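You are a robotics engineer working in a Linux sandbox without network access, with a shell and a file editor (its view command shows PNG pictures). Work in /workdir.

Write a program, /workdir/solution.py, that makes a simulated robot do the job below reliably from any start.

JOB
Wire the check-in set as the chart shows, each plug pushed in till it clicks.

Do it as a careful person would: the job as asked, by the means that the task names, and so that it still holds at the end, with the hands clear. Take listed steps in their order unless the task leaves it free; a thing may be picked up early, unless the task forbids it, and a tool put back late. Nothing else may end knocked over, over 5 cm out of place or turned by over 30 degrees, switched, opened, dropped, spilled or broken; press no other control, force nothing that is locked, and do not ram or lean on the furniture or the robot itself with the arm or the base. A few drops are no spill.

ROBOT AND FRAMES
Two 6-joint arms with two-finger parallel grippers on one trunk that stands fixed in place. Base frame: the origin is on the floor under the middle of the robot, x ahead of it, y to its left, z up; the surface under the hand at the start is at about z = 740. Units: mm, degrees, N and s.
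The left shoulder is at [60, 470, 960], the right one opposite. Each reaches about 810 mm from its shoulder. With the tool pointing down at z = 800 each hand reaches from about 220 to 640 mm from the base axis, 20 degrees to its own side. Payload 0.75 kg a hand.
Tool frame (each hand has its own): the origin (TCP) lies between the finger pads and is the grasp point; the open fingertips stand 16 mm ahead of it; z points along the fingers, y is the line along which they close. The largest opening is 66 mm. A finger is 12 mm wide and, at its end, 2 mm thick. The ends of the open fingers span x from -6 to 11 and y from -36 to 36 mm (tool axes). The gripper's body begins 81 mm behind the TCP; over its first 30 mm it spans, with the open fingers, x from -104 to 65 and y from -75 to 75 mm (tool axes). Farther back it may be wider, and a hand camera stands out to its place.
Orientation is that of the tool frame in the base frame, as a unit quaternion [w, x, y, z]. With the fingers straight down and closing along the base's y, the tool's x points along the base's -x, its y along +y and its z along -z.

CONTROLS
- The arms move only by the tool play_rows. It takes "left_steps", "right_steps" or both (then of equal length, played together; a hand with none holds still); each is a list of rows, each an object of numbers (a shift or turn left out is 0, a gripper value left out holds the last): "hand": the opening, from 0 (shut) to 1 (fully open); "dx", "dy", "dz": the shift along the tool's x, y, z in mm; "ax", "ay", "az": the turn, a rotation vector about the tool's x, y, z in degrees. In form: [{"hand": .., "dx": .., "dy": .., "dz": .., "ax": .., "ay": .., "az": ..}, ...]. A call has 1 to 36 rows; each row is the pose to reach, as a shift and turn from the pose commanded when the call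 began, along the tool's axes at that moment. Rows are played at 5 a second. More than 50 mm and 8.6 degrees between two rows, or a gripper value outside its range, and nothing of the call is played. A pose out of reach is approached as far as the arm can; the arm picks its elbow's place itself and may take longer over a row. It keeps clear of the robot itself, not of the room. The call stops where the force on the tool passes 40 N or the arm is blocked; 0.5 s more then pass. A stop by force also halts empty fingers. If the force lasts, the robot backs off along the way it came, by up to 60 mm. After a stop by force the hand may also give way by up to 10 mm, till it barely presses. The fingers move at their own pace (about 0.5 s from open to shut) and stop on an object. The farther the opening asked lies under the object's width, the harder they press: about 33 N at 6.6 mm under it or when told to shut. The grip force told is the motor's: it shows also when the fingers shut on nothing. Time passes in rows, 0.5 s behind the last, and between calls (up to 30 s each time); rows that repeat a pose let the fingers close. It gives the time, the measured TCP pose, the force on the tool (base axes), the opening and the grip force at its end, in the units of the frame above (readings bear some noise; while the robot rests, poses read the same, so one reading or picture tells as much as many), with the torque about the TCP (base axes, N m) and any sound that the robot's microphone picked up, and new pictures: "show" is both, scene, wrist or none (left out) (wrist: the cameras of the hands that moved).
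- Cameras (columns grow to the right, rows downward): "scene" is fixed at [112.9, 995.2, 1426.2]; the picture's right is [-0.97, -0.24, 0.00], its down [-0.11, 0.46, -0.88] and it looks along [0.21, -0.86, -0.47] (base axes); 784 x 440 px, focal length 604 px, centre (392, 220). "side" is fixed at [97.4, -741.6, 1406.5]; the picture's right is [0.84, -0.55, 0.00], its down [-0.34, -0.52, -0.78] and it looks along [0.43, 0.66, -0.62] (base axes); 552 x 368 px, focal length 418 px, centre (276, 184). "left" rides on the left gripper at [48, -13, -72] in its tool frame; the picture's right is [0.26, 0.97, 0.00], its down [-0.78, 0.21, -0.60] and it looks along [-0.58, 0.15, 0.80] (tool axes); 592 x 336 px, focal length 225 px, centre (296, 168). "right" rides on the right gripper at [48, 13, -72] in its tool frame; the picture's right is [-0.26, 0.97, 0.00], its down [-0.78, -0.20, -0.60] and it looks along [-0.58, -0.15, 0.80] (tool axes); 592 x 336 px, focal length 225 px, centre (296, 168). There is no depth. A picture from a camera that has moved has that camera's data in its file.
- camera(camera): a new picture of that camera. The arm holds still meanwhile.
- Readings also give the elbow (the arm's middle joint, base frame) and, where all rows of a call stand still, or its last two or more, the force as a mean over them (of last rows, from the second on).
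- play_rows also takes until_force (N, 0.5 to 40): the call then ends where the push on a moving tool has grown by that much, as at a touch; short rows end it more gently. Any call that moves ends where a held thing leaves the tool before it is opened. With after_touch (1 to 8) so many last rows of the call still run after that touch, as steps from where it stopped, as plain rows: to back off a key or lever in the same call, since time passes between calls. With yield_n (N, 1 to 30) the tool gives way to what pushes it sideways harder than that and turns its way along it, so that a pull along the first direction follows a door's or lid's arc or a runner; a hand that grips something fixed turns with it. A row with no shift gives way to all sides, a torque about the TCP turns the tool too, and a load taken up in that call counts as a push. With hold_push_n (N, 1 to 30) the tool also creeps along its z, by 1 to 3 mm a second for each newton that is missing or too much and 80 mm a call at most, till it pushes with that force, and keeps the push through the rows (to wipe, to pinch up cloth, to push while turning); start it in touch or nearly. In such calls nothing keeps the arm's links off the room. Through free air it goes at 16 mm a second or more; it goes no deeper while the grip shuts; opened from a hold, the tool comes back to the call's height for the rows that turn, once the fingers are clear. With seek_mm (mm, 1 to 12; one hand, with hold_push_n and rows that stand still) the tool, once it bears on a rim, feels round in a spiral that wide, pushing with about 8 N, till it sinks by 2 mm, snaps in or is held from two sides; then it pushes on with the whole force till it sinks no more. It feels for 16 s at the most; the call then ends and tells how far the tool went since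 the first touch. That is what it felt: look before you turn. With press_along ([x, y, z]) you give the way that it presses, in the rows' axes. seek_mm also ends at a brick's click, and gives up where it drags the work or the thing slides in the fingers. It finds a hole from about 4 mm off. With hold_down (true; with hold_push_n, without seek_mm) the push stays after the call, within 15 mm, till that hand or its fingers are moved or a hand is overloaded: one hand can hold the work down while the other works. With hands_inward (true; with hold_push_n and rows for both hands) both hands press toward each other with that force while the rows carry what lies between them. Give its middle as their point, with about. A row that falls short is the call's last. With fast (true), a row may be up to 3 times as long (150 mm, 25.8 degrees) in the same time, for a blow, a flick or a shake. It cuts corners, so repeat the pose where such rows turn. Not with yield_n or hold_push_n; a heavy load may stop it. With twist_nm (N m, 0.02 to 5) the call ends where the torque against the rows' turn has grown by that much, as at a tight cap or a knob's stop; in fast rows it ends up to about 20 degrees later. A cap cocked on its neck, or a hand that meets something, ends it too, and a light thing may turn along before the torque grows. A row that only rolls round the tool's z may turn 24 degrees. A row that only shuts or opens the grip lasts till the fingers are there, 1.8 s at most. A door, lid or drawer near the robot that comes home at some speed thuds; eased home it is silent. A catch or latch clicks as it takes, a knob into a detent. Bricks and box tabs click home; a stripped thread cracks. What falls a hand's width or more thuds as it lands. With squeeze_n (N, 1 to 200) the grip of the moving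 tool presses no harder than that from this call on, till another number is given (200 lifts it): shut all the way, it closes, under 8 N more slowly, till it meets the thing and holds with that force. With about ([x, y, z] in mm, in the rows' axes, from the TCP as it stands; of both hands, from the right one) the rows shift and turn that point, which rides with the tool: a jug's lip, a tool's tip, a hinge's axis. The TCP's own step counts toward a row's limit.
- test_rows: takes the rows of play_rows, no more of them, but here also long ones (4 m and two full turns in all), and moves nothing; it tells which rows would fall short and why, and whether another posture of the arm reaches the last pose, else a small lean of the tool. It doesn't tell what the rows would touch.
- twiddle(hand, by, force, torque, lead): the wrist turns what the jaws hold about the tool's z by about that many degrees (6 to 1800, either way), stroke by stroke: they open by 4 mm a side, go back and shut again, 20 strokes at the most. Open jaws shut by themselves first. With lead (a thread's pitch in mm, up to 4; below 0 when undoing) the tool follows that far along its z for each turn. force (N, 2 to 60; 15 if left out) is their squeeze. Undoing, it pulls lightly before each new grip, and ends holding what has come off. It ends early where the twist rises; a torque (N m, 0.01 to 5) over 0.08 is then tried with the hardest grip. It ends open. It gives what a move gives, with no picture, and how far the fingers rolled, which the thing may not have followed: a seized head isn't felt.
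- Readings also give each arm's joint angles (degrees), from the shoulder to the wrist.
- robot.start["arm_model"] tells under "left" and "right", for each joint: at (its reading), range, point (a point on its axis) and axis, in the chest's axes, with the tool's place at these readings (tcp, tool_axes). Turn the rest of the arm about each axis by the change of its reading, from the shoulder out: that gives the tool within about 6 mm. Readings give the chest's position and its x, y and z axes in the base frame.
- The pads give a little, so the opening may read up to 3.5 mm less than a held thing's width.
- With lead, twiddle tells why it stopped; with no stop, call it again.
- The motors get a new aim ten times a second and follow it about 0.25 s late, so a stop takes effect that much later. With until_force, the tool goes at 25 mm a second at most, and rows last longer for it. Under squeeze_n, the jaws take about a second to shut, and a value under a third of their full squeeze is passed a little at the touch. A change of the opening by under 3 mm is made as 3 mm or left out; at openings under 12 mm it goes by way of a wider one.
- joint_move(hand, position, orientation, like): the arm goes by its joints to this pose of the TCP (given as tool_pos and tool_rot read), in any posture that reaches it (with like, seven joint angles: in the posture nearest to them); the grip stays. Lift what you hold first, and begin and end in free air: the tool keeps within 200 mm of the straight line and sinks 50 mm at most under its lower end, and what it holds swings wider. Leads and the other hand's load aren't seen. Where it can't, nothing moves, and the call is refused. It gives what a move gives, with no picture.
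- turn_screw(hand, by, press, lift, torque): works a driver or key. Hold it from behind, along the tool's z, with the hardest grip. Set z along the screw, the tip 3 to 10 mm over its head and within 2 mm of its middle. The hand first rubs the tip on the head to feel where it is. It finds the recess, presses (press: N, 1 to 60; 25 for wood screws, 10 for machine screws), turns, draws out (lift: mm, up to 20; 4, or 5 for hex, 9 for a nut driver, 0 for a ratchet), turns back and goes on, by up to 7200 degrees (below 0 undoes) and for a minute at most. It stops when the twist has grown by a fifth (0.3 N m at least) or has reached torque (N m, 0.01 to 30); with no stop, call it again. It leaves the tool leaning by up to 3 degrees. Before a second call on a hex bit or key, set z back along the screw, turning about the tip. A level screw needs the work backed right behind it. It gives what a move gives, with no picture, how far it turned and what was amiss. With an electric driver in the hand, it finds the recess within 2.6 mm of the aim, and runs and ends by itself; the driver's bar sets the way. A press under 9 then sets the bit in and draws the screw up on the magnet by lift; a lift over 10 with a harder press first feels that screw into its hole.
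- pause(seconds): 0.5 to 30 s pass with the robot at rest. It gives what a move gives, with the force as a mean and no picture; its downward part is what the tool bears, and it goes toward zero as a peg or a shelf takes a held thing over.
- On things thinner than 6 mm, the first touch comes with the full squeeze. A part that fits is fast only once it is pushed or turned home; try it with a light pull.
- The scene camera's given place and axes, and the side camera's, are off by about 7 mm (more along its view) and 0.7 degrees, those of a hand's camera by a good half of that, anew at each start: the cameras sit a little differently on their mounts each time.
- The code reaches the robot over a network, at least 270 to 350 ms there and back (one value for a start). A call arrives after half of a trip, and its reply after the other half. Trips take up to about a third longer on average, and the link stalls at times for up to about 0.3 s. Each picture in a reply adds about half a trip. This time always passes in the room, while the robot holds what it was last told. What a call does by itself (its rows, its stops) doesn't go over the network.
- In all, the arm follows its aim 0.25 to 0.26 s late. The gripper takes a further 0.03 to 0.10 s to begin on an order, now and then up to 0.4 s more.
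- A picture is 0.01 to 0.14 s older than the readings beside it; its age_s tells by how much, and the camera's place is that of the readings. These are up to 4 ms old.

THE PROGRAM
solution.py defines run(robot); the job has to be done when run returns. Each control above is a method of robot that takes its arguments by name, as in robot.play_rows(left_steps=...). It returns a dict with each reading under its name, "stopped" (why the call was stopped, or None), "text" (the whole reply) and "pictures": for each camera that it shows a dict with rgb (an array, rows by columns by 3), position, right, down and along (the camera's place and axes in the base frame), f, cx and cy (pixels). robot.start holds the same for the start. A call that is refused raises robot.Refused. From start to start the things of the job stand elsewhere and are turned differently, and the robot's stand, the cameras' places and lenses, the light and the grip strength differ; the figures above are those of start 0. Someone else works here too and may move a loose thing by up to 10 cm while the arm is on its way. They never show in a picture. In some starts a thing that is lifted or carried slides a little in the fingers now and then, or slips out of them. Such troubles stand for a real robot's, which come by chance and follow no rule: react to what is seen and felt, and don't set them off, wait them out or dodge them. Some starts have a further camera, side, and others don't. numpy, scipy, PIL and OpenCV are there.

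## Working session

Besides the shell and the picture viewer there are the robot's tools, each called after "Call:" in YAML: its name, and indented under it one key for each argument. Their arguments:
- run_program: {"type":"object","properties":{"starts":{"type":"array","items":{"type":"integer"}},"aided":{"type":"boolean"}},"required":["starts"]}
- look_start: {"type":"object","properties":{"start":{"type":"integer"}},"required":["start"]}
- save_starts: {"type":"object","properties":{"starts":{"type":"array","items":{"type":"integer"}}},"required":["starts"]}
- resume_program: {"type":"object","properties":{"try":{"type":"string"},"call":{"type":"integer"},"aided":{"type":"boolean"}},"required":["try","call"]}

Start 0 reads:
time: 0.0
left_tool_pos: [350.0, 44.3, 1023.5]
left_tool_rot: [-0.008, 0.002, 1.0, 0.011]
left_wrist_force: [0.2, 0.9, 0.2]
left_ft_torque: [-0.03, -0.02, 0.0]
left_opening: 66.1
left_finger_force: 0.0
left_joint angles: [55.7, 36.4, 0.0, 42.7, 0.1, 102.4, 55.4]
left_elbow: [187.1, 282.9, 1165.8]
right_tool_pos: [303.5, -181.5, 1100.7]
right_tool_rot: [-0.006, -0.002, 1.0, -0.009]
right_wrist_force: [-0.4, 1.5, 0.6]
right_ft_torque: [0.06, -0.05, -0.02]
right_opening: 66.1
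right_finger_force: 0.1
right_joint angles: [49.9, 5.0, 0.0, 76.1, 0.0, 100.2, 49.6]
right_elbow: [114.9, -404.9, 1254.2]
chest position: [-0.1, -0.2, 960.0]
chest axes: [[1.0, 0.0004, 0.0], [-0.0004, 1.0, 0.0], [0.0, 0.0, 1.0]]
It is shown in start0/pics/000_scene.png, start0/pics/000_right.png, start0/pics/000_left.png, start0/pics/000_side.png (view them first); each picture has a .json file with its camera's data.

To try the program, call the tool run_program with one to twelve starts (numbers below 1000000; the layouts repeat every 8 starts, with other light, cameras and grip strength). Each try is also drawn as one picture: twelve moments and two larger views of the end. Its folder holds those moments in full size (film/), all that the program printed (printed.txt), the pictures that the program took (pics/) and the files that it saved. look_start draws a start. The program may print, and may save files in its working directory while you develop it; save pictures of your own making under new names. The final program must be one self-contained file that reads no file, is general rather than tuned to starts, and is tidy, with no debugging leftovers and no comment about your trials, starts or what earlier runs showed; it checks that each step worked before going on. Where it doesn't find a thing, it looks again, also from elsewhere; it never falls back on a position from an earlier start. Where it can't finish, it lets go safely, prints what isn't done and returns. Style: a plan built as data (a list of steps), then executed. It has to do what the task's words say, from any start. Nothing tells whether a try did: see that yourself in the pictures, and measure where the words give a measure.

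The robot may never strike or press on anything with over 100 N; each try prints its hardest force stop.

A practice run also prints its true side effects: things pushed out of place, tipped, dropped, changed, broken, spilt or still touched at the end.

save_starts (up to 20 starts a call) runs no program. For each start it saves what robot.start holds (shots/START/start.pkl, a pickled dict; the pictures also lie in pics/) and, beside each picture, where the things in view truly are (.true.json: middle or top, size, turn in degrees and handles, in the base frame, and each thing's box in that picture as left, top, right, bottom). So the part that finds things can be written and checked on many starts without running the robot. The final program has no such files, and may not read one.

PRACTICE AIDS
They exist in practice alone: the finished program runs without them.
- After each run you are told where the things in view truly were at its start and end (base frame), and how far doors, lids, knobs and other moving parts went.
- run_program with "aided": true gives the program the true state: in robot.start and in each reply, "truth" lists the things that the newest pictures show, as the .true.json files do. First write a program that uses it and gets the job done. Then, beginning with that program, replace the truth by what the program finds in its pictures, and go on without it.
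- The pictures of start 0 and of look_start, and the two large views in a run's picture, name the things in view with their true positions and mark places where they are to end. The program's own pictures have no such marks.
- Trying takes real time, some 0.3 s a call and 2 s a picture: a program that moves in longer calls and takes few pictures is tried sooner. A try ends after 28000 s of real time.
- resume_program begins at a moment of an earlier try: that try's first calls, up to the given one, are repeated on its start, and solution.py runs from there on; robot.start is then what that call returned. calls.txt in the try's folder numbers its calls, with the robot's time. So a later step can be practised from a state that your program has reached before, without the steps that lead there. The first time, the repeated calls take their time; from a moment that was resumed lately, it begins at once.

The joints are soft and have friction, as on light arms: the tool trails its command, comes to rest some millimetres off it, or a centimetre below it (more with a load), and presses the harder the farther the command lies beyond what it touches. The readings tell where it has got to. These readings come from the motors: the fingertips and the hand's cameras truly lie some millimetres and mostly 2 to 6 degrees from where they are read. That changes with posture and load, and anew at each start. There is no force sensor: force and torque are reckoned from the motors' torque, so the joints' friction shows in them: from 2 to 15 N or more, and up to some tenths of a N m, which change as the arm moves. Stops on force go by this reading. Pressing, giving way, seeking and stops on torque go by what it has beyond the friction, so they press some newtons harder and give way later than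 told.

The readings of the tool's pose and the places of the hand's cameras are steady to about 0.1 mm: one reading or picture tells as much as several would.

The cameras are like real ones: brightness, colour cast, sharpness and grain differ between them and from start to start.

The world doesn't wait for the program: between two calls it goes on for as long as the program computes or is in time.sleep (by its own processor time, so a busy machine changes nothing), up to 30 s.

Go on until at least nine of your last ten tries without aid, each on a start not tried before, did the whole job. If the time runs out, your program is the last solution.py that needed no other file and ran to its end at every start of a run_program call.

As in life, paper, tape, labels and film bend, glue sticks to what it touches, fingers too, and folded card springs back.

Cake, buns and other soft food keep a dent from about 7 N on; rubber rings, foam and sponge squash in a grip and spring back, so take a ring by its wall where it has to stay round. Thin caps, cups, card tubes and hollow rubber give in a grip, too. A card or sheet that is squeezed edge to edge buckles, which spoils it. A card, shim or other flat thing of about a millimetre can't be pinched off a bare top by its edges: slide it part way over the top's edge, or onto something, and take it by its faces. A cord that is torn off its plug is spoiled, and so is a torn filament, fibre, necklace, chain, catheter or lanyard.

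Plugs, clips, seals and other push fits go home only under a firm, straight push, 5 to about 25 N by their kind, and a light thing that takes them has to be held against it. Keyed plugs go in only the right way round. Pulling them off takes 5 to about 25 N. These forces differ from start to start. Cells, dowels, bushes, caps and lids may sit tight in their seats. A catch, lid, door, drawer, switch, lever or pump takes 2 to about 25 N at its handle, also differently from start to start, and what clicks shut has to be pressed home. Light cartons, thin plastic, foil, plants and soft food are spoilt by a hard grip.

```bash
cd /workdir; ls -laR . | head -50; cat start0/pics/*.json; nproc; python3 -c "import cv2, scipy, numpy; print(cv2.__version__, scipy.__version__, numpy.__version__)"
```

```text
.:
total 16
drwxr-xr-x  4 agent agent 4096 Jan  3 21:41 .
drwxr-xr-x 22 root  root  4096 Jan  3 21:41 ..
drwxr-xr-x  2 agent agent 4096 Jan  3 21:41 pics
drwxr-xr-x  3 agent agent 4096 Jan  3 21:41 start0

./pics:
total 8
drwxr-xr-x 2 agent agent 4096 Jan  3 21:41 .
drwxr-xr-x 4 agent agent 4096 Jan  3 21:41 ..

./start0:
total 12
drwxr-xr-x 3 agent agent 4096 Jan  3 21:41 .
drwxr-xr-x 4 agent agent 4096 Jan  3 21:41 ..
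drwxr-xr-x 2 agent agent 4096 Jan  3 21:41 pics

./start0/pics:
total 1368
drwxr-xr-x 2 agent agent   4096 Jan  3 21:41 .
drwxr-xr-x 3 agent agent   4096 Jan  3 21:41 ..
-rw-r--r-- 1 agent agent    194 Jan  1  1970 000_left.json
-rw-r--r-- 1 agent agent 273740 Jan  1  1970 000_left.png
-rw-r--r-- 1 agent agent    199 Jan  1  1970 000_right.json
-rw-r--r-- 1 agent agent 315282 Jan  1  1970 000_right.png
-rw-r--r-- 1 agent agent    197 Jan  1  1970 000_scene.json
-rw-r--r-- 1 agent agent 439297 Jan  1  1970 000_scene.png
-rw-r--r-- 1 agent agent    195 Jan  1  1970 000_side.json
-rw-r--r-- 1 agent agent 342967 Jan  1  1970 000_side.png
{"position": [303.0, 29.4, 1096.1], "right": [-0.2529, 0.9673, 0.0231], "down": [0.7846, 0.1911, 0.5898], "along": [0.566, 0.1673, -0.8072], "f": 225.0, "cx": 296.0, "cy": 168.0, "age_s": 0.027}{"position": [256.0, -168.4, 1173.5], "right": [0.2508, 0.9678, -0.0198], "down": [0.7837, -0.1909, 0.5912], "along": [0.5683, -0.1638, -0.8063], "f": 225.0, "cx": 296.0, "cy": 168.0, "age_s": 0.037}{"position": [112.9, 995.2, 1426.2], "right": [-0.9709, -0.2394, 0.0], "down": [-0.1123, 0.4552, -0.8833], "along": [0.2115, -0.8576, -0.4688], "f": 604.4, "cx": 392.0, "cy": 220.0, "age_s": 0.034}{"position": [97.4, -741.6, 1406.5], "right": [0.8383, -0.5452, 0.0], "down": [-0.3386, -0.5207, -0.7837], "along": [0.4273, 0.657, -0.6211], "f": 418.5, "cx": 276.0, "cy": 184.0, "age_s": 0.025}2
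4.12.0 1.16.1 2.3.5
```

View /workdir/start0/pics/000_scene.png

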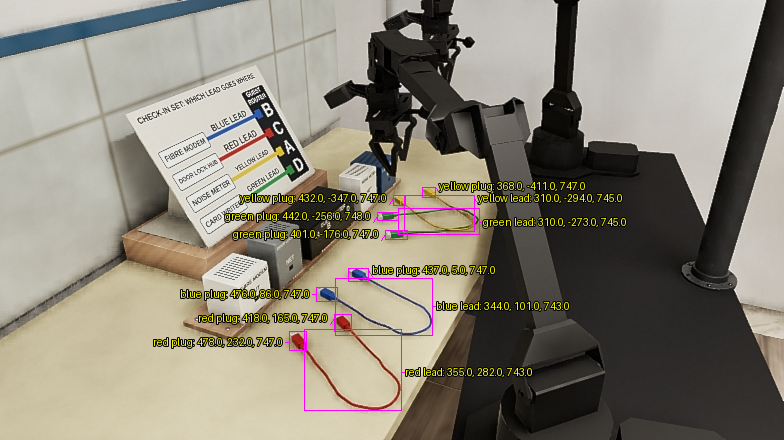

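View /workdir/start0/pics/000_right.png

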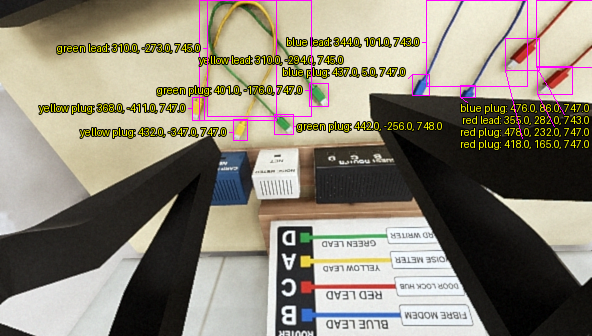

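View /workdir/start0/pics/000_left.png

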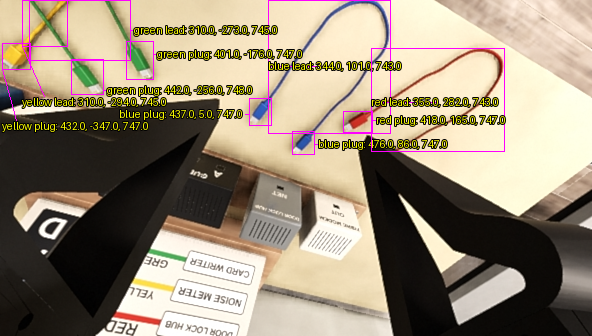

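View /workdir/start0/pics/000_side.png

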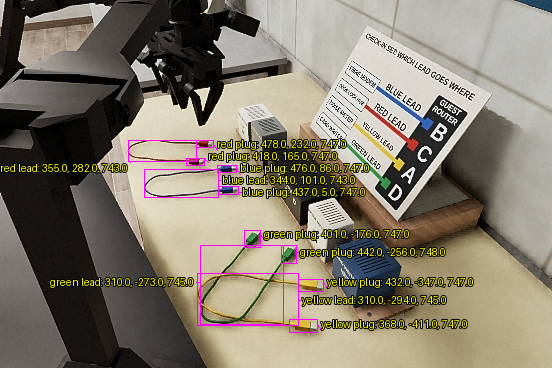

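Call:
save_starts:
  starts: [0,1,2,3,4,5,6,7,8,9,10,11,12,13,14,15]

```text
shots/0: start.pkl, pics/000_scene.true.json, pics/000_right.true.json, pics/000_left.true.json, pics/000_side.true.json
shots/1: start.pkl, pics/000_scene.true.json, pics/000_right.true.json, pics/000_left.true.json, pics/000_side.true.json
shots/2: start.pkl, pics/000_scene.true.json, pics/000_right.true.json, pics/000_left.true.json, pics/000_side.true.json
shots/3: start.pkl, pics/000_scene.true.json, pics/000_right.true.json, pics/000_left.true.json, pics/000_side.true.json
shots/4: start.pkl, pics/000_scene.true.json, pics/000_right.true.json, pics/000_left.true.json, pics/000_side.true.json
shots/5: start.pkl, pics/000_scene.true.json, pics/000_right.true.json, pics/000_left.true.json, pics/000_side.true.json
shots/6: start.pkl, pics/000_scene.true.json, pics/000_right.true.json, pics/000_left.true.json, pics/000_side.true.json
shots/7: start.pkl, pics/000_scene.true.json, pics/000_right.true.json, pics/000_left.true.json, pics/000_side.true.json
shots/8: start.pkl, pics/000_scene.true.json, pics/000_right.true.json, pics/000_left.true.json, pics/000_side.true.json
shots/9: start.pkl, pics/000_scene.true.json, pics/000_right.true.json, pics/000_left.true.json, pics/000_side.true.json
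shots/10: start.pkl, pics/000_scene.true.json, pics/000_right.true.json, pics/000_left.true.json, pics/000_side.true.json
shots/11: start.pkl, pics/000_scene.true.json, pics/000_right.true.json, pics/000_left.true.json, pics/000_side.true.json
shots/12: start.pkl, pics/000_scene.true.json, pics/000_right.true.json, pics/000_left.true.json, pics/000_side.true.json
shots/13: start.pkl, pics/000_scene.true.json, pics/000_right.true.json, pics/000_left.true.json, pics/000_side.true.json
shots/14: start.pkl, pics/000_scene.true.json, pics/000_right.true.json, pics/000_left.true.json, pics/000_side.true.json
shots/15: start.pkl, pics/000_scene.true.json, pics/000_right.true.json, pics/000_left.true.json, pics/000_side.true.json
```

```bash
cd /workdir; ls shots/0/pics; cat shots/0/pics/000_scene.true.json; echo; python3 -c "
import pickle
d=pickle.load(open('shots/0/start.pkl','rb'))
for k,v in d.items():
    if k!='pictures': print(k, v)
for k,v in d['pictures'].items(): print(k, {a:(b if a!='rgb' else b.shape) for a,b in v.items()})
"
```

```text
000_left.json
000_left.png
000_left.true.json
000_right.json
000_right.png
000_right.true.json
000_scene.json
000_scene.png
000_scene.true.json
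000_side.json
000_side.png
000_side.true.json
{"time_s": 0.0, "things": [{"name": "blue lead", "centre": [344.0, 101.0, 743.0], "corners": [[268.0, 107.0, 742.0], [416.0, 15.0, 747.0], [456.0, 96.0, 747.0], [296.0, 163.0, 742.0]], "top_z": 747.0, "box": [335, 278, 432, 335]}, {"name": "blue plug", "centre": [476.0, 86.0, 747.0], "size": [15.0, 14.0, 49.0], "yaw": -116.0, "tilt": 90, "foot_top_z": [740.0, 754.0], "box": [316, 287, 337, 301]}, {"name": "blue plug", "centre": [437.0, 5.0, 747.0], "size": [15.0, 14.0, 49.0], "yaw": -116.0, "tilt": 90, "foot_top_z": [740.0, 754.0], "box": [348, 268, 368, 281]}, {"name": "red lead", "centre": [355.0, 282.0, 743.0], "corners": [[281.0, 309.0, 742.0], [401.0, 180.0, 747.0], [462.0, 247.0, 747.0], [316.0, 350.0, 742.0]], "top_z": 747.0, "box": [304, 329, 401, 410]}, {"name": "red plug", "centre": [478.0, 232.0, 747.0], "size": [15.0, 14.0, 49.0], "yaw": -132.0, "tilt": 90, "foot_top_z": [740.0, 754.0], "box": [289, 331, 306, 350]}, {"name": "red plug", "centre": [418.0, 165.0, 747.0], "size": [15.0, 14.0, 49.0], "yaw": -132.0, "tilt": 90, "foot_top_z": [740.0, 754.0], "box": [334, 314, 351, 331]}, {"name": "yellow lead", "centre": [310.0, -294.0, 745.0], "corners": [[235.0, -264.0, 747.0], [352.0, -396.0, 747.0], [416.0, -331.0, 747.0], [279.0, -225.0, 747.0]], "top_z": 748.0, "box": [404, 195, 474, 231]}, {"name": "yellow plug", "centre": [432.0, -347.0, 747.0], "size": [15.0, 14.0, 49.0], "yaw": -134.0, "tilt": 90, "foot_top_z": [740.0, 754.0], "box": [393, 195, 405, 205]}, {"name": "yellow plug", "centre": [368.0, -411.0, 747.0], "size": [15.0, 14.0, 49.0], "yaw": -132.0, "tilt": 90, "foot_top_z": [740.0, 754.0], "box": [422, 187, 435, 197]}, {"name": "green lead", "centre": [310.0, -273.0, 745.0], "corners": [[228.0, -285.0,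 742.0], [268.0, -334.0, 746.0], [421.0, -267.0, 748.0], [380.0, -186.0, 747.0]], "top_z": 748.0, "box": [398, 208, 479, 234]}, {"name": "green plug", "centre": [401.0, -176.0, 747.0], "size": [15.0, 14.0, 49.0], "yaw": -64.0, "tilt": 90, "foot_top_z": [740.0, 754.0], "box": [385, 230, 407, 239]}, {"name": "green plug", "centre": [442.0, -256.0, 748.0], "size": [15.0, 14.0, 49.0], "yaw": -63.0, "tilt": 88, "foot_top_z": [740.0, 755.0], "box": [377, 212, 398, 220]}]}
stopped None
text time: 0.0
left_tool_pos: [350.0, 44.3, 1023.5]
left_tool_rot: [-0.008, 0.002, 1.0, 0.011]
left_wrist_force: [0.2, 0.9, 0.2]
left_ft_torque: [-0.03, -0.02, 0.0]
left_opening: 66.1
left_finger_force: 0.0
left_joint angles: [55.7, 36.4, 0.0, 42.7, 0.1, 102.4, 55.4]
left_elbow: [187.1, 282.9, 1165.8]
right_tool_pos: [303.5, -181.5, 1100.7]
right_tool_rot: [-0.006, -0.002, 1.0, -0.009]
right_wrist_force: [-0.4, 1.5, 0.6]
right_ft_torque: [0.06, -0.05, -0.02]
right_opening: 66.1
right_finger_force: 0.1
right_joint angles: [49.9, 5.0, 0.0, 76.1, 0.0, 100.2, 49.6]
right_elbow: [114.9, -404.9, 1254.2]
chest position: [-0.1, -0.2, 960.0]
chest axes: [[1.0, 0.0004, 0.0], [-0.0004, 1.0, 0.0], [0.0, 0.0, 1.0]]
time 0.0
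left_tool_pos [350.0, 44.3, 1023.5]
left_tool_rot [-0.008, 0.002, 1.0, 0.011]
left_wrist_force [0.2, 0.9, 0.2]
left_ft_torque [-0.03, -0.02, 0.0]
left_opening 66.1
left_finger_force 0.0
left_joint angles [55.7, 36.4, 0.0, 42.7, 0.1, 102.4, 55.4]
left_elbow [187.1, 282.9, 1165.8]
right_tool_pos [303.5, -181.5, 1100.7]
right_tool_rot [-0.006, -0.002, 1.0, -0.009]
right_wrist_force [-0.4, 1.5, 0.6]
right_ft_torque [0.06, -0.05, -0.02]
right_opening 66.1
right_finger_force 0.1
right_joint angles [49.9, 5.0, 0.0, 76.1, 0.0, 100.2, 49.6]
right_elbow [114.9, -404.9, 1254.2]
chest position [-0.1, -0.2, 960.0]
chest axes [[1.0, 0.0004, 0.0], [-0.0004, 1.0, 0.0], [0.0, 0.0, 1.0]]
arm_model {'left': {'at': [55.72, 36.36, 0.0, 42.73, 0.09, 102.41, 55.44], 'range': [[-175.0, 175.0], [-104.0, 70.0], [0.0, 0.0], [2.0, 178.0], [-175.0, 175.0], [-105.0, 126.0], [-175.0, 175.0]], 'point': [[60.0, 470.0, -48.0], [60.0, 470.0, 0.0], [60.0, 470.0, 0.0], [187.2, 283.4, 206.3], [297.8, 121.1, 244.1], [353.1, 40.0, 263.0], [351.4, 42.1, 158.3]], 'axis': [[0.0, 0.0, -1.0], [0.8263, 0.5632, 0.0], [0.0, 0.0, 0.0], [0.8263, 0.5632, 0.0], [-0.553, 0.8114, -0.1892], [0.8265, 0.5629, -0.0016], [0.0161, -0.0207, 0.9997]], 'slides': [False, False, False, False, False, False, False], 'tcp': [350.0, 44.1, 63.4], 'tool_axes': [[-0.9999, 0.0043, 0.0154], [0.0046, 0.9998, 0.0206], [-0.0153, 0.0207, -0.9997]]}, 'right': {'at': [49.85, 5.0, 0.0, 76.08, -0.05, 100.19, 49.57], 'range': [[-175.0, 175.0], [-104.0, 70.0], [0.0, 0.0], [2.0, 178.0], [-175.0, 175.0], [-105.0, 126.0], [-175.0, 175.0]], 'point': [[60.0, -470.0, -48.1], [60.0, -470.0, 0.0], [60.0, -470.0, 0.0], [115.1, -404.7, 293.7], [242.5, -253.6, 324.7], [306.2, -178.1, 340.2], [304.8, -180.0, 235.5]], 'axis': [[0.0, 0.0, 1.0], [-0.7644, 0.6447, 0.0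], [0.0, 0.0, 0.0], [-0.7644, 0.6447, 0.0], [0.6369, 0.7551, 0.1551], [-0.7643, 0.6448, -0.0009], [-0.0135, -0.0174, -0.9998]], 'slides': [False, False, False, False, False, False, False], 'tcp': [303.6, -181.6, 140.5], 'tool_axes': [[-0.9999, -0.0039, 0.0128], [-0.0041, 0.9998, -0.0173], [-0.0127, -0.0174, -0.9998]]}}
scene {'position': array([ 112.9,  995.2, 1426.2]), 'right': array([-0.9709, -0.2394,  0.    ]), 'down': array([-0.1123,  0.4552, -0.8833]), 'along': array([ 0.2115, -0.8576, -0.4688]), 'f': 604.4, 'cx': 392.0, 'cy': 220.0, 'age_s': 0.034, 'rgb': (440, 784, 3)}
right {'position': array([ 256. , -168.4, 1173.5]), 'right': array([ 0.2508,  0.9678, -0.0198]), 'down': array([ 0.7837, -0.1909,  0.5912]), 'along': array([ 0.5683, -0.1638, -0.8063]), 'f': 225.0, 'cx': 296.0, 'cy': 168.0, 'age_s': 0.037, 'rgb': (336, 592, 3)}
left {'position': array([ 303. ,   29.4, 1096.1]), 'right': array([-0.2529,  0.9673,  0.0231]), 'down': array([0.7846, 0.1911, 0.5898]), 'along': array([ 0.566 ,  0.1673, -0.8072]), 'f': 225.0, 'cx': 296.0, 'cy': 168.0, 'age_s': 0.027, 'rgb': (336, 592, 3)}
side {'position': array([  97.4, -741.6, 1406.5]), 'right': array([ 0.8383, -0.5452,  0.    ]), 'down': array([-0.3386, -0.5207, -0.7837]), 'along': array([ 0.4273,  0.657 , -0.6211]), 'f': 418.5, 'cx': 276.0, 'cy': 184.0, 'age_s': 0.025, 'rgb': (368, 552, 3)}
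```

```bash
cd /workdir; python3 -c "
import pickle
for s in range(16):
  d=pickle.load(open(f'shots/{s}/start.pkl','rb'))
  print(s, d['left_tool_pos'], d['right_tool_pos'], d['chest position'])
  for k,v in d['pictures'].items(): print('   ',k, {a:(b if a!='rgb' else b.shape) for a,b in v.items()})
"
```

```text
0 [350.0, 44.3, 1023.5] [303.5, -181.5, 1100.7] [-0.1, -0.2, 960.0]
    scene {'position': array([ 112.9,  995.2, 1426.2]), 'right': array([-0.9709, -0.2394,  0.    ]), 'down': array([-0.1123,  0.4552, -0.8833]), 'along': array([ 0.2115, -0.8576, -0.4688]), 'f': 604.4, 'cx': 392.0, 'cy': 220.0, 'age_s': 0.034, 'rgb': (440, 784, 3)}
    right {'position': array([ 256. , -168.4, 1173.5]), 'right': array([ 0.2508,  0.9678, -0.0198]), 'down': array([ 0.7837, -0.1909,  0.5912]), 'along': array([ 0.5683, -0.1638, -0.8063]), 'f': 225.0, 'cx': 296.0, 'cy': 168.0, 'age_s': 0.037, 'rgb': (336, 592, 3)}
    left {'position': array([ 303. ,   29.4, 1096.1]), 'right': array([-0.2529,  0.9673,  0.0231]), 'down': array([0.7846, 0.1911, 0.5898]), 'along': array([ 0.566 ,  0.1673, -0.8072]), 'f': 225.0, 'cx': 296.0, 'cy': 168.0, 'age_s': 0.027, 'rgb': (336, 592, 3)}
    side {'position': array([  97.4, -741.6, 1406.5]), 'right': array([ 0.8383, -0.5452,  0.    ]), 'down': array([-0.3386, -0.5207, -0.7837]), 'along': array([ 0.4273,  0.657 , -0.6211]), 'f': 418.5, 'cx': 276.0, 'cy': 184.0, 'age_s': 0.025, 'rgb': (368, 552, 3)}
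1 [318.5, 153.5, 1024.3] [273.0, -94.1, 1064.3] [0.2, -0.2, 959.8]
    scene {'position': array([ 325.8,  842.9, 1083.8]), 'right': array([-0.9989, -0.0461,  0.    ]), 'down': array([-0.011 ,  0.2378, -0.9713]), 'along': array([ 0.0448, -0.9702, -0.2381]), 'f': 563.7, 'cx': 392.0, 'cy': 220.0, 'age_s': 0.042, 'rgb': (440, 784, 3)}
    right {'position': array([ 225.3,  -81. , 1137.5]), 'right': array([ 0.2497,  0.9682, -0.0199]), 'down': array([ 0.7833, -0.19  ,  0.592 ]), 'along': array([ 0.5693, -0.1634, -0.8058]), 'f': 225.0, 'cx': 296.0, 'cy': 168.0, 'age_s': 0.019, 'rgb': (336, 592, 3)}
    left {'position': array([ 271.3,  139. , 1097.3]), 'right': array([-0.2523,  0.9675,  0.0206]), 'down': array([0.7845, 0.192 , 0.5897]), 'along': array([ 0.5666,  0.1649, -0.8073]), 'f': 225.0, 'cx': 296.0, 'cy': 168.0, 'age_s': 0.023, 'rgb': (336, 592, 3)}
    side {'position': array([ -27.6, 1335.6, 1734.4]), 'right': array([-0.9552, -0.2961,  0.    ]), 'down': array([-0.1553,  0.5011, -0.8513]), 'along': array([ 0.252 , -0.8132, -0.5246]), 'f': 505.5, 'cx': 276.0, 'cy': 184.0, 'age_s': 0.022, 'rgb': (368, 552, 3)}
2 [363.2, 207.1, 1048.2] [324.9, -138.2, 1053.5] [0.0, -0.0, 959.9]
    scene {'position': array([ 160.7,  848.1, 1074.2]), 'right': array([-0.9573, -0.2892,  0.    ]), 'down': array([-0.0658,  0.2179, -0.9737]), 'along': array([ 0.2816, -0.9321, -0.2277]), 'f': 577.9, 'cx': 392.0, 'cy': 220.0, 'age_s': 0.122, 'rgb': (440, 784, 3)}
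    right {'position': array([ 277.7, -125.3, 1126.9]), 'right': array([ 0.2502,  0.968 , -0.0215]), 'down': array([ 0.786 , -0.1901,  0.5883]), 'along': array([ 0.5654, -0.1641, -0.8084]), 'f': 225.0, 'cx': 296.0, 'cy': 168.0, 'age_s': 0.047, 'rgb': (336, 592, 3)}
    left {'position': array([ 316.4,  192.7, 1121. ]), 'right': array([-0.2542,  0.967 ,  0.019 ]), 'down': array([0.7859, 0.1951, 0.5868]), 'along': array([ 0.5637,  0.1641, -0.8095]), 'f': 225.0, 'cx': 296.0, 'cy': 168.0, 'age_s': 0.051, 'rgb': (336, 592, 3)}
    side {'position': array([-143.6, 1229.1, 1868.5]), 'right': array([-0.9114, -0.4115,  0.    ]), 'down': array([-0.2513,  0.5566, -0.7919]), 'along': array([ 0.3258, -0.7217, -0.6107]), 'f': 505.5, 'cx': 276.0, 'cy': 184.0, 'age_s': 0.088, 'rgb': (368, 552, 3)}
3 [327.1, 134.2, 990.2] [358.9, -213.2, 1061.4] [-0.1, -0.1, 960.1]
    scene {'position': array([ 246.2,  779.5, 1233.3]), 'right': array([-0.9814, -0.1919,  0.    ]), 'down': array([-0.0791,  0.4047, -0.911 ]), 'along': array([ 0.1748, -0.8941, -0.4124]), 'f': 537.7, 'cx': 392.0, 'cy': 220.0, 'age_s': 0.05, 'rgb': (440, 784, 3)}
    right {'position': array([ 311.7, -200.7, 1134.6]), 'right': array([ 0.2517,  0.9677, -0.017 ]), 'down': array([ 0.7858, -0.1941,  0.5871]), 'along': array([ 0.5649, -0.161 , -0.8093]), 'f': 225.0, 'cx': 296.0, 'cy': 168.0, 'age_s': 0.031, 'rgb': (336, 592, 3)}
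    left {'position': array([ 280.2,  119.7, 1062.8]), 'right': array([-0.2529,  0.9672,  0.0228]), 'down': array([0.7855, 0.1915, 0.5884]), 'along': array([ 0.5648,  0.1668, -0.8082]), 'f': 225.0, 'cx': 296.0, 'cy': 168.0, 'age_s': 0.044, 'rgb': (336, 592, 3)}
    side {'position': array([ -74.1, 1198.2, 1890.1]), 'right': array([-0.9396, -0.3422,  0.    ]), 'down': array([-0.211 ,  0.5794, -0.7872]), 'along': array([ 0.2694, -0.7397, -0.6167]), 'f': 505.5, 'cx': 276.0, 'cy': 184.0, 'age_s': 0.029, 'rgb': (368, 552, 3)}
4 [307.6, 176.3, 1073.0] [284.5, -45.0, 1041.1] [0.1, -0.1, 960.1]
    scene {'position': array([ 317.8, -742.9, 1206.1]), 'right': array([ 0.9951, -0.0988,  0.    ]), 'down': array([-0.0373, -0.3756, -0.926 ]), 'along': array([ 0.0915,  0.9215, -0.3775]), 'f': 561.9, 'cx': 392.0, 'cy': 220.0, 'age_s': 0.086, 'rgb': (440, 784, 3)}
    right {'position': array([ 236.8,  -32. , 1113.9]), 'right': array([ 0.2506,  0.9678, -0.024 ]), 'down': array([ 0.7837, -0.1883,  0.5918]), 'along': array([ 0.5682, -0.1671, -0.8057]), 'f': 225.0, 'cx': 296.0, 'cy': 168.0, 'age_s': 0.027, 'rgb': (336, 592, 3)}
    left {'position': array([ 260.5,  161.8, 1145.8]), 'right': array([-0.2523,  0.9675,  0.0197]), 'down': array([0.7851, 0.1928, 0.5885]), 'along': array([ 0.5656,  0.1639, -0.8082]), 'f': 225.0, 'cx': 296.0, 'cy': 168.0, 'age_s': 0.027, 'rgb': (336, 592, 3)}
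    side {'position': array([ 197.6,  718. , 1495.3]), 'right': array([-0.9482, -0.3177,  0.    ]), 'down': array([-0.2233,  0.6664, -0.7114]), 'along': array([ 0.226 , -0.6745, -0.7028]), 'f': 442.4, 'cx': 276.0, 'cy': 184.0, 'age_s': 0.091, 'rgb': (368, 552, 3)}
5 [261.1, 126.9, 1086.3] [336.7, -103.2, 993.2] [-0.0, 0.1, 960.0]
    scene {'position': array([  10.2,  751.3, 1262.7]), 'right': array([-0.8767, -0.4811,  0.    ]), 'down': array([-0.2076,  0.3783, -0.9021]), 'along': array([ 0.434 , -0.7908, -0.4315]), 'f': 557.6, 'cx': 392.0, 'cy': 220.0, 'age_s': 0.072, 'rgb': (440, 784, 3)}
    right {'position': array([ 289.3,  -90.4, 1066.4]), 'right': array([ 0.2495,  0.9681, -0.0233]), 'down': array([ 0.7864, -0.1885,  0.5883]), 'along': array([ 0.5651, -0.1651, -0.8084]), 'f': 225.0, 'cx': 296.0, 'cy': 168.0, 'age_s': 0.016, 'rgb': (336, 592, 3)}
    left {'position': array([ 213.8,  112.1, 1158.8]), 'right': array([-0.2519,  0.9675,  0.0215]), 'down': array([0.7823, 0.1905, 0.593 ]), 'along': array([ 0.5696,  0.1662, -0.8049]), 'f': 225.0, 'cx': 296.0, 'cy': 168.0, 'age_s': 0.04, 'rgb': (336, 592, 3)}
    side {'position': array([-230.8,  882.7, 2172.4]), 'right': array([-0.8158, -0.5784,  0.    ]), 'down': array([-0.4498,  0.6345, -0.6286]), 'along': array([ 0.3636, -0.5128, -0.7777]), 'f': 505.5, 'cx': 276.0, 'cy': 184.0, 'age_s': 0.065, 'rgb': (368, 552, 3)}
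6 [350.4, 42.5, 985.3] [398.9, -326.1, 1030.7] [-0.0, -0.1, 959.9]
    scene {'position': array([-294.3, -503.8, 1270.1]), 'right': array([ 0.5805, -0.8143,  0.    ]), 'down': array([-0.3281, -0.2339, -0.9152]), 'along': array([ 0.7452,  0.5313, -0.403 ]), 'f': 604.4, 'cx': 392.0, 'cy': 220.0, 'age_s': 0.025, 'rgb': (440, 784, 3)}
    right {'position': array([ 351.9, -313.8, 1104.4]), 'right': array([ 0.2526,  0.9674, -0.013 ]), 'down': array([ 0.7878, -0.1979,  0.5832]), 'along': array([ 0.5616, -0.1576, -0.8122]), 'f': 225.0, 'cx': 296.0, 'cy': 168.0, 'age_s': 0.051, 'rgb': (336, 592, 3)}
    left {'position': array([ 303.2,   27.7, 1057.8]), 'right': array([-0.2529,  0.9672,  0.0237]), 'down': array([0.7839, 0.1905, 0.591 ]), 'along': array([ 0.5671,  0.168 , -0.8064]), 'f': 225.0, 'cx': 296.0, 'cy': 168.0, 'age_s': 0.031, 'rgb': (336, 592, 3)}
    side {'position': array([ 239. ,  626. , 1424.7]), 'right': array([-0.9813, -0.1924,  0.    ]), 'down': array([-0.1181,  0.6024, -0.7894]), 'along': array([ 0.1519, -0.7746, -0.6139]), 'f': 451.1, 'cx': 276.0, 'cy': 184.0, 'age_s': 0.026, 'rgb': (368, 552, 3)}
7 [332.8, 119.4, 1039.1] [306.6, -177.9, 1099.7] [0.1, 0.1, 959.9]
    scene {'position': array([ 141.8, -844.7, 1140.3]), 'right': array([ 0.9516, -0.3074,  0.    ]), 'down': array([-0.0968, -0.2998, -0.9491]), 'along': array([ 0.2917,  0.9031, -0.3151]), 'f': 553.3, 'cx': 392.0, 'cy': 220.0, 'age_s': 0.024, 'rgb': (440, 784, 3)}
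    right {'position': array([ 258.9, -164.7, 1172.8]), 'right': array([ 0.2537,  0.9672, -0.0191]), 'down': array([ 0.7836, -0.1939,  0.5902]), 'along': array([ 0.567 , -0.1647, -0.807 ]), 'f': 225.0, 'cx': 296.0, 'cy': 168.0, 'age_s': 0.033, 'rgb': (336, 592, 3)}
    left {'position': array([ 285.9,  104.7, 1111.8]), 'right': array([-0.2526,  0.9673,  0.0228]), 'down': array([0.7867, 0.1916, 0.5868]), 'along': array([ 0.5633,  0.1662, -0.8094]), 'f': 225.0, 'cx': 296.0, 'cy': 168.0, 'age_s': 0.055, 'rgb': (336, 592, 3)}
    side {'position': array([ 311.5,  681.2, 1374.8]), 'right': array([-0.9945, -0.1043,  0.    ]), 'down': array([-0.0609,  0.5803, -0.8121]), 'along': array([ 0.0847, -0.8077, -0.5835]), 'f': 450.9, 'cx': 276.0, 'cy': 184.0, 'age_s': 0.057, 'rgb': (368, 552, 3)}
8 [344.2, 78.0, 1031.3] [359.9, -211.2, 1035.1] [0.0, 0.0, 960.1]
    scene {'position': array([  -3.9, -788.7, 1233. ]), 'right': array([ 0.869 , -0.4948,  0.    ]), 'down': array([-0.208 , -0.3652, -0.9074]), 'along': array([ 0.449 ,  0.7885, -0.4203]), 'f': 517.7, 'cx': 392.0, 'cy': 220.0, 'age_s': 0.039, 'rgb': (440, 784, 3)}
    right {'position': array([ 312.7, -198.7, 1108.6]), 'right': array([ 0.2538,  0.9671, -0.0179]), 'down': array([ 0.7861, -0.1955,  0.5864]), 'along': array([ 0.5637, -0.1629, -0.8097]), 'f': 225.0, 'cx': 296.0, 'cy': 168.0, 'age_s': 0.049, 'rgb': (336, 592, 3)}
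    left {'position': array([ 297.1,   63.3, 1104.1]), 'right': array([-0.2511,  0.9677,  0.0217]), 'down': array([0.785 , 0.1906, 0.5894]), 'along': array([ 0.5663,  0.1651, -0.8075]), 'f': 225.0, 'cx': 296.0, 'cy': 168.0, 'age_s': 0.03, 'rgb': (336, 592, 3)}
    side {'position': array([ 450.3,  657.5, 1384.2]), 'right': array([-0.995 ,  0.0999,  0.    ]), 'down': array([ 0.062 ,  0.6172, -0.7844]), 'along': array([-0.0784, -0.7805, -0.6203]), 'f': 392.9, 'cx': 276.0, 'cy': 184.0, 'age_s': 0.036, 'rgb': (368, 552, 3)}
9 [335.2, 110.3, 990.2] [322.5, -142.6, 991.5] [0.1, 0.1, 960.1]
    scene {'position': array([ 202.5,  813.8, 1138.1]), 'right': array([-0.9763, -0.2166,  0.    ]), 'down': array([-0.065 ,  0.293 , -0.9539]), 'along': array([ 0.2066, -0.9313, -0.3001]), 'f': 562.1, 'cx': 392.0, 'cy': 220.0, 'age_s': 0.078, 'rgb': (440, 784, 3)}
    right {'position': array([ 275.4, -130. , 1064.6]), 'right': array([ 0.2497,  0.9681, -0.0207]), 'down': array([ 0.7843, -0.1896,  0.5907]), 'along': array([ 0.568 , -0.1637, -0.8066]), 'f': 225.0, 'cx': 296.0, 'cy': 168.0, 'age_s': 0.039, 'rgb': (336, 592, 3)}
    left {'position': array([ 287.9,   95.7, 1063. ]), 'right': array([-0.2517,  0.9676,  0.0204]), 'down': array([0.7842, 0.1916, 0.5902]), 'along': array([ 0.5672,  0.1645, -0.807 ]), 'f': 225.0, 'cx': 296.0, 'cy': 168.0, 'age_s': 0.028, 'rgb': (336, 592, 3)}
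    side {'position': array([ 143.8, -654.7, 1446. ]), 'right': array([ 0.9309, -0.3652,  0.    ]), 'down': array([-0.2405, -0.6131, -0.7525]), 'along': array([ 0.2748,  0.7005, -0.6586]), 'f': 424.4, 'cx': 276.0, 'cy': 184.0, 'age_s': 0.107, 'rgb': (368, 552, 3)}
10 [348.2, 231.8, 1067.0] [328.5, -128.4, 997.3] [-0.0, 0.1, 960.1]
    scene {'position': array([ 214.2,  856.2, 1114.4]), 'right': array([-0.9816, -0.1909,  0.    ]), 'down': array([-0.051 ,  0.2622, -0.9637]), 'along': array([ 0.1839, -0.946 , -0.2671]), 'f': 561.3, 'cx': 392.0, 'cy': 220.0, 'age_s': 0.029, 'rgb': (440, 784, 3)}
    right {'position': array([ 281. , -115.7, 1070.6]), 'right': array([ 0.2502,  0.968 , -0.0216]), 'down': array([ 0.7844, -0.1897,  0.5906]), 'along': array([ 0.5676, -0.1647, -0.8066]), 'f': 225.0, 'cx': 296.0, 'cy': 168.0, 'age_s': 0.037, 'rgb': (336, 592, 3)}
    left {'position': array([ 301.6,  217.3, 1139.8]), 'right': array([-0.2536,  0.9672,  0.0166]), 'down': array([0.7851, 0.1957, 0.5877]), 'along': array([ 0.5652,  0.162 , -0.809 ]), 'f': 225.0, 'cx': 296.0, 'cy': 168.0, 'age_s': 0.041, 'rgb': (336, 592, 3)}
    side {'position': array([ 633.3, -528.6, 1550.9]), 'right': array([0.8907, 0.4546, 0.    ]), 'down': array([ 0.3442, -0.6743, -0.6534]), 'along': array([-0.2971,  0.582 , -0.757 ]), 'f': 413.0, 'cx': 276.0, 'cy': 184.0, 'age_s': 0.024, 'rgb': (368, 552, 3)}
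11 [339.2, 99.7, 1016.5] [305.9, -177.9, 1088.6] [-0.1, -0.1, 960.0]
    scene {'position': array([ 189.1,  809.7, 1058.5]), 'right': array([-0.969 , -0.2472,  0.    ]), 'down': array([-0.0528,  0.2069, -0.9769]), 'along': array([ 0.2415, -0.9466, -0.2136]), 'f': 591.3, 'cx': 392.0, 'cy': 220.0, 'age_s': 0.092, 'rgb': (440, 784, 3)}
    right {'position': array([ 258.2, -165.2, 1161.7]), 'right': array([ 0.2526,  0.9674, -0.0184]), 'down': array([ 0.7843, -0.1936,  0.5894]), 'along': array([ 0.5666, -0.1633, -0.8077]), 'f': 225.0, 'cx': 296.0, 'cy': 168.0, 'age_s': 0.091, 'rgb': (336, 592, 3)}
    left {'position': array([ 292. ,   84.8, 1089.3]), 'right': array([-0.2516,  0.9675,  0.0255]), 'down': array([0.7861, 0.1889, 0.5885]), 'along': array([ 0.5645,  0.1681, -0.8081]), 'f': 225.0, 'cx': 296.0, 'cy': 168.0, 'age_s': 0.07, 'rgb': (336, 592, 3)}
    side {'position': array([ 225.9, -623.8, 1533.3]), 'right': array([ 0.9475, -0.3199,  0.    ]), 'down': array([-0.2432, -0.7203, -0.6497]), 'along': array([ 0.2078,  0.6155, -0.7602]), 'f': 469.3, 'cx': 276.0, 'cy': 184.0, 'age_s': 0.074, 'rgb': (368, 552, 3)}
12 [400.0, 266.3, 1034.3] [334.4, -112.8, 1047.9] [0.1, 0.2, 959.9]
    scene {'position': array([ 173.9,  874.9, 1215.2]), 'right': array([-0.9645, -0.2641,  0.    ]), 'down': array([-0.1101,  0.4019, -0.909 ]), 'along': array([ 0.2401, -0.8767, -0.4167]), 'f': 604.4, 'cx': 392.0, 'cy': 220.0, 'age_s': 0.066, 'rgb': (440, 784, 3)}
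    right {'position': array([ 287. ,  -99.7, 1121.1]), 'right': array([ 0.2539,  0.967 , -0.0203]), 'down': array([ 0.7838, -0.1934,  0.5902]), 'along': array([ 0.5668, -0.1657, -0.807 ]), 'f': 225.0, 'cx': 296.0, 'cy': 168.0, 'age_s': 0.031, 'rgb': (336, 592, 3)}
    left {'position': array([ 355.5,  252.6, 1104. ]), 'right': array([-0.2528,  0.9673,  0.0175]), 'down': array([0.7867, 0.195 , 0.5857]), 'along': array([ 0.5632,  0.1619, -0.8103]), 'f': 225.0, 'cx': 296.0, 'cy': 168.0, 'age_s': 0.033, 'rgb': (336, 592, 3)}
    side {'position': array([ 239.8, -649.2, 1387.2]), 'right': array([ 0.9669, -0.2551,  0.    ]), 'down': array([-0.147 , -0.5571, -0.8173]), 'along': array([ 0.2085,  0.7903, -0.5762]), 'f': 457.0, 'cx': 276.0, 'cy': 184.0, 'age_s': 0.103, 'rgb': (368, 552, 3)}
13 [359.0, 215.6, 1056.5] [343.0, -79.8, 1029.6] [-0.1, -0.0, 960.0]
    scene {'position': array([  25.9,  818.4, 1058.9]), 'right': array([-0.841, -0.541,  0.   ]), 'down': array([-0.1084,  0.1685, -0.9797]), 'along': array([ 0.53  , -0.824 , -0.2004]), 'f': 603.6, 'cx': 392.0, 'cy': 220.0, 'age_s': 0.113, 'rgb': (440, 784, 3)}
    right {'position': array([ 294.4,  -66.6, 1102.2]), 'right': array([ 0.2518,  0.9675, -0.0247]), 'down': array([ 0.7867, -0.1897,  0.5876]), 'along': array([ 0.5638, -0.1674, -0.8088]), 'f': 225.0, 'cx': 296.0, 'cy': 168.0, 'age_s': 0.115, 'rgb': (336, 592, 3)}
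    left {'position': array([ 312. ,  201.3, 1129.6]), 'right': array([-0.2512,  0.9678,  0.0143]), 'down': array([0.7879, 0.1958, 0.5837]), 'along': array([ 0.5622,  0.1579, -0.8118]), 'f': 225.0, 'cx': 296.0, 'cy': 168.0, 'age_s': 0.128, 'rgb': (336, 592, 3)}
    side {'position': array([ 141.8, -594.7, 1447.9]), 'right': array([ 0.9387, -0.3449,  0.    ]), 'down': array([-0.231 , -0.6287, -0.7425]), 'along': array([ 0.2561,  0.697 , -0.6698]), 'f': 403.8, 'cx': 276.0, 'cy': 184.0, 'age_s': 0.117, 'rgb': (368, 552, 3)}
14 [281.6, 69.2, 1042.3] [327.6, -260.7, 1110.5] [-0.1, 0.0, 960.0]
    scene {'position': array([  39.9, -837.7, 1176.4]), 'right': array([ 0.9141, -0.4055,  0.    ]), 'down': array([-0.1295, -0.292 , -0.9476]), 'along': array([ 0.3842,  0.8662, -0.3194]), 'f': 604.4, 'cx': 392.0, 'cy': 220.0, 'age_s': 0.108, 'rgb': (440, 784, 3)}
    right {'position': array([ 280.1, -248.2, 1183.8]), 'right': array([ 0.2557,  0.9667, -0.0153]), 'down': array([ 0.7836, -0.1979,  0.5889]), 'along': array([ 0.5662, -0.1626, -0.808 ]), 'f': 225.0, 'cx': 296.0, 'cy': 168.0, 'age_s': 0.042, 'rgb': (336, 592, 3)}
    left {'position': array([ 234.1,   54.6, 1115. ]), 'right': array([-0.2524,  0.9674,  0.0223]), 'down': array([0.7821, 0.1905, 0.5933]), 'along': array([ 0.5696,  0.1672, -0.8047]), 'f': 225.0, 'cx': 296.0, 'cy': 168.0, 'age_s': 0.02, 'rgb': (336, 592, 3)}
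    side {'position': array([ 350.3,  654.3, 1405.5]), 'right': array([-0.9982, -0.0592,  0.    ]), 'down': array([-0.0349,  0.5894, -0.8071]), 'along': array([ 0.0478, -0.8057, -0.5904]), 'f': 444.1, 'cx': 276.0, 'cy': 184.0, 'age_s': 0.109, 'rgb': (368, 552, 3)}
15 [269.9, 105.5, 1063.8] [371.1, -191.5, 993.5] [-0.2, -0.2, 960.1]
    scene {'position': array([ 286.1,  778.7, 1139.3]), 'right': array([-0.9939, -0.1105,  0.    ]), 'down': array([-0.033 ,  0.2972, -0.9543]), 'along': array([ 0.1054, -0.9484, -0.299 ]), 'f': 563.1, 'cx': 392.0, 'cy': 220.0, 'age_s': 0.032, 'rgb': (440, 784, 3)}
    right {'position': array([ 323.7, -178.6, 1066.7]), 'right': array([ 0.2526,  0.9674, -0.0188]), 'down': array([ 0.7852, -0.1935,  0.5881]), 'along': array([ 0.5654, -0.1633, -0.8085]), 'f': 225.0, 'cx': 296.0, 'cy': 168.0, 'age_s': 0.04, 'rgb': (336, 592, 3)}
    left {'position': array([ 222.8,   90.7, 1136.2]), 'right': array([-0.2524,  0.9674,  0.0212]), 'down': array([0.7835, 0.1915, 0.5911]), 'along': array([ 0.5678,  0.1658, -0.8063]), 'f': 225.0, 'cx': 296.0, 'cy': 168.0, 'age_s': 0.025, 'rgb': (336, 592, 3)}
    side {'position': array([ 559.3,  472. , 1600.5]), 'right': array([-0.9216,  0.3881,  0.    ]), 'down': array([ 0.3152,  0.7484, -0.5835]), 'along': array([-0.2265, -0.5378, -0.8121]), 'f': 399.0, 'cx': 276.0, 'cy': 184.0, 'age_s': 0.03, 'rgb': (368, 552, 3)}
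```

```bash
cd /workdir; mkdir -p v; cat > mont.py <<'E'
import cv2, numpy as np, sys
def mont(ims, cols, out, scale=1):
    ims=[cv2.imread(i) if isinstance(i,str) else i for i in ims]
    if scale!=1: ims=[cv2.resize(i,None,fx=scale,fy=scale,interpolation=cv2.INTER_CUBIC if scale>1 else cv2.INTER_AREA) for i in ims]
    ims=[cv2.cvtColor(i,cv2.COLOR_GRAY2BGR) if i.ndim==2 else i for i in ims]
    h=max(i.shape[0] for i in ims); w=max(i.shape[1] for i in ims)
    rows=(len(ims)+cols-1)//cols
    M=np.zeros((rows*(h+2),cols*(w+2),3),np.uint8)
    for k,i in enumerate(ims):
        r,c=divmod(k,cols); M[r*(h+2):r*(h+2)+i.shape[0],c*(w+2):c*(w+2)+i.shape[1]]=i
    cv2.imwrite(out,M)
if __name__=='__main__':
    mont(sys.argv[4:],int(sys.argv[2]),sys.argv[1],float(sys.argv[3]))
E
for s in 1 2 3 4 5 6 7 8; do python3 mont.py v/s$s.png 2 1.2 shots/$s/pics/000_{scene,side,left,right}.png; done
```

```text
(no output)
```

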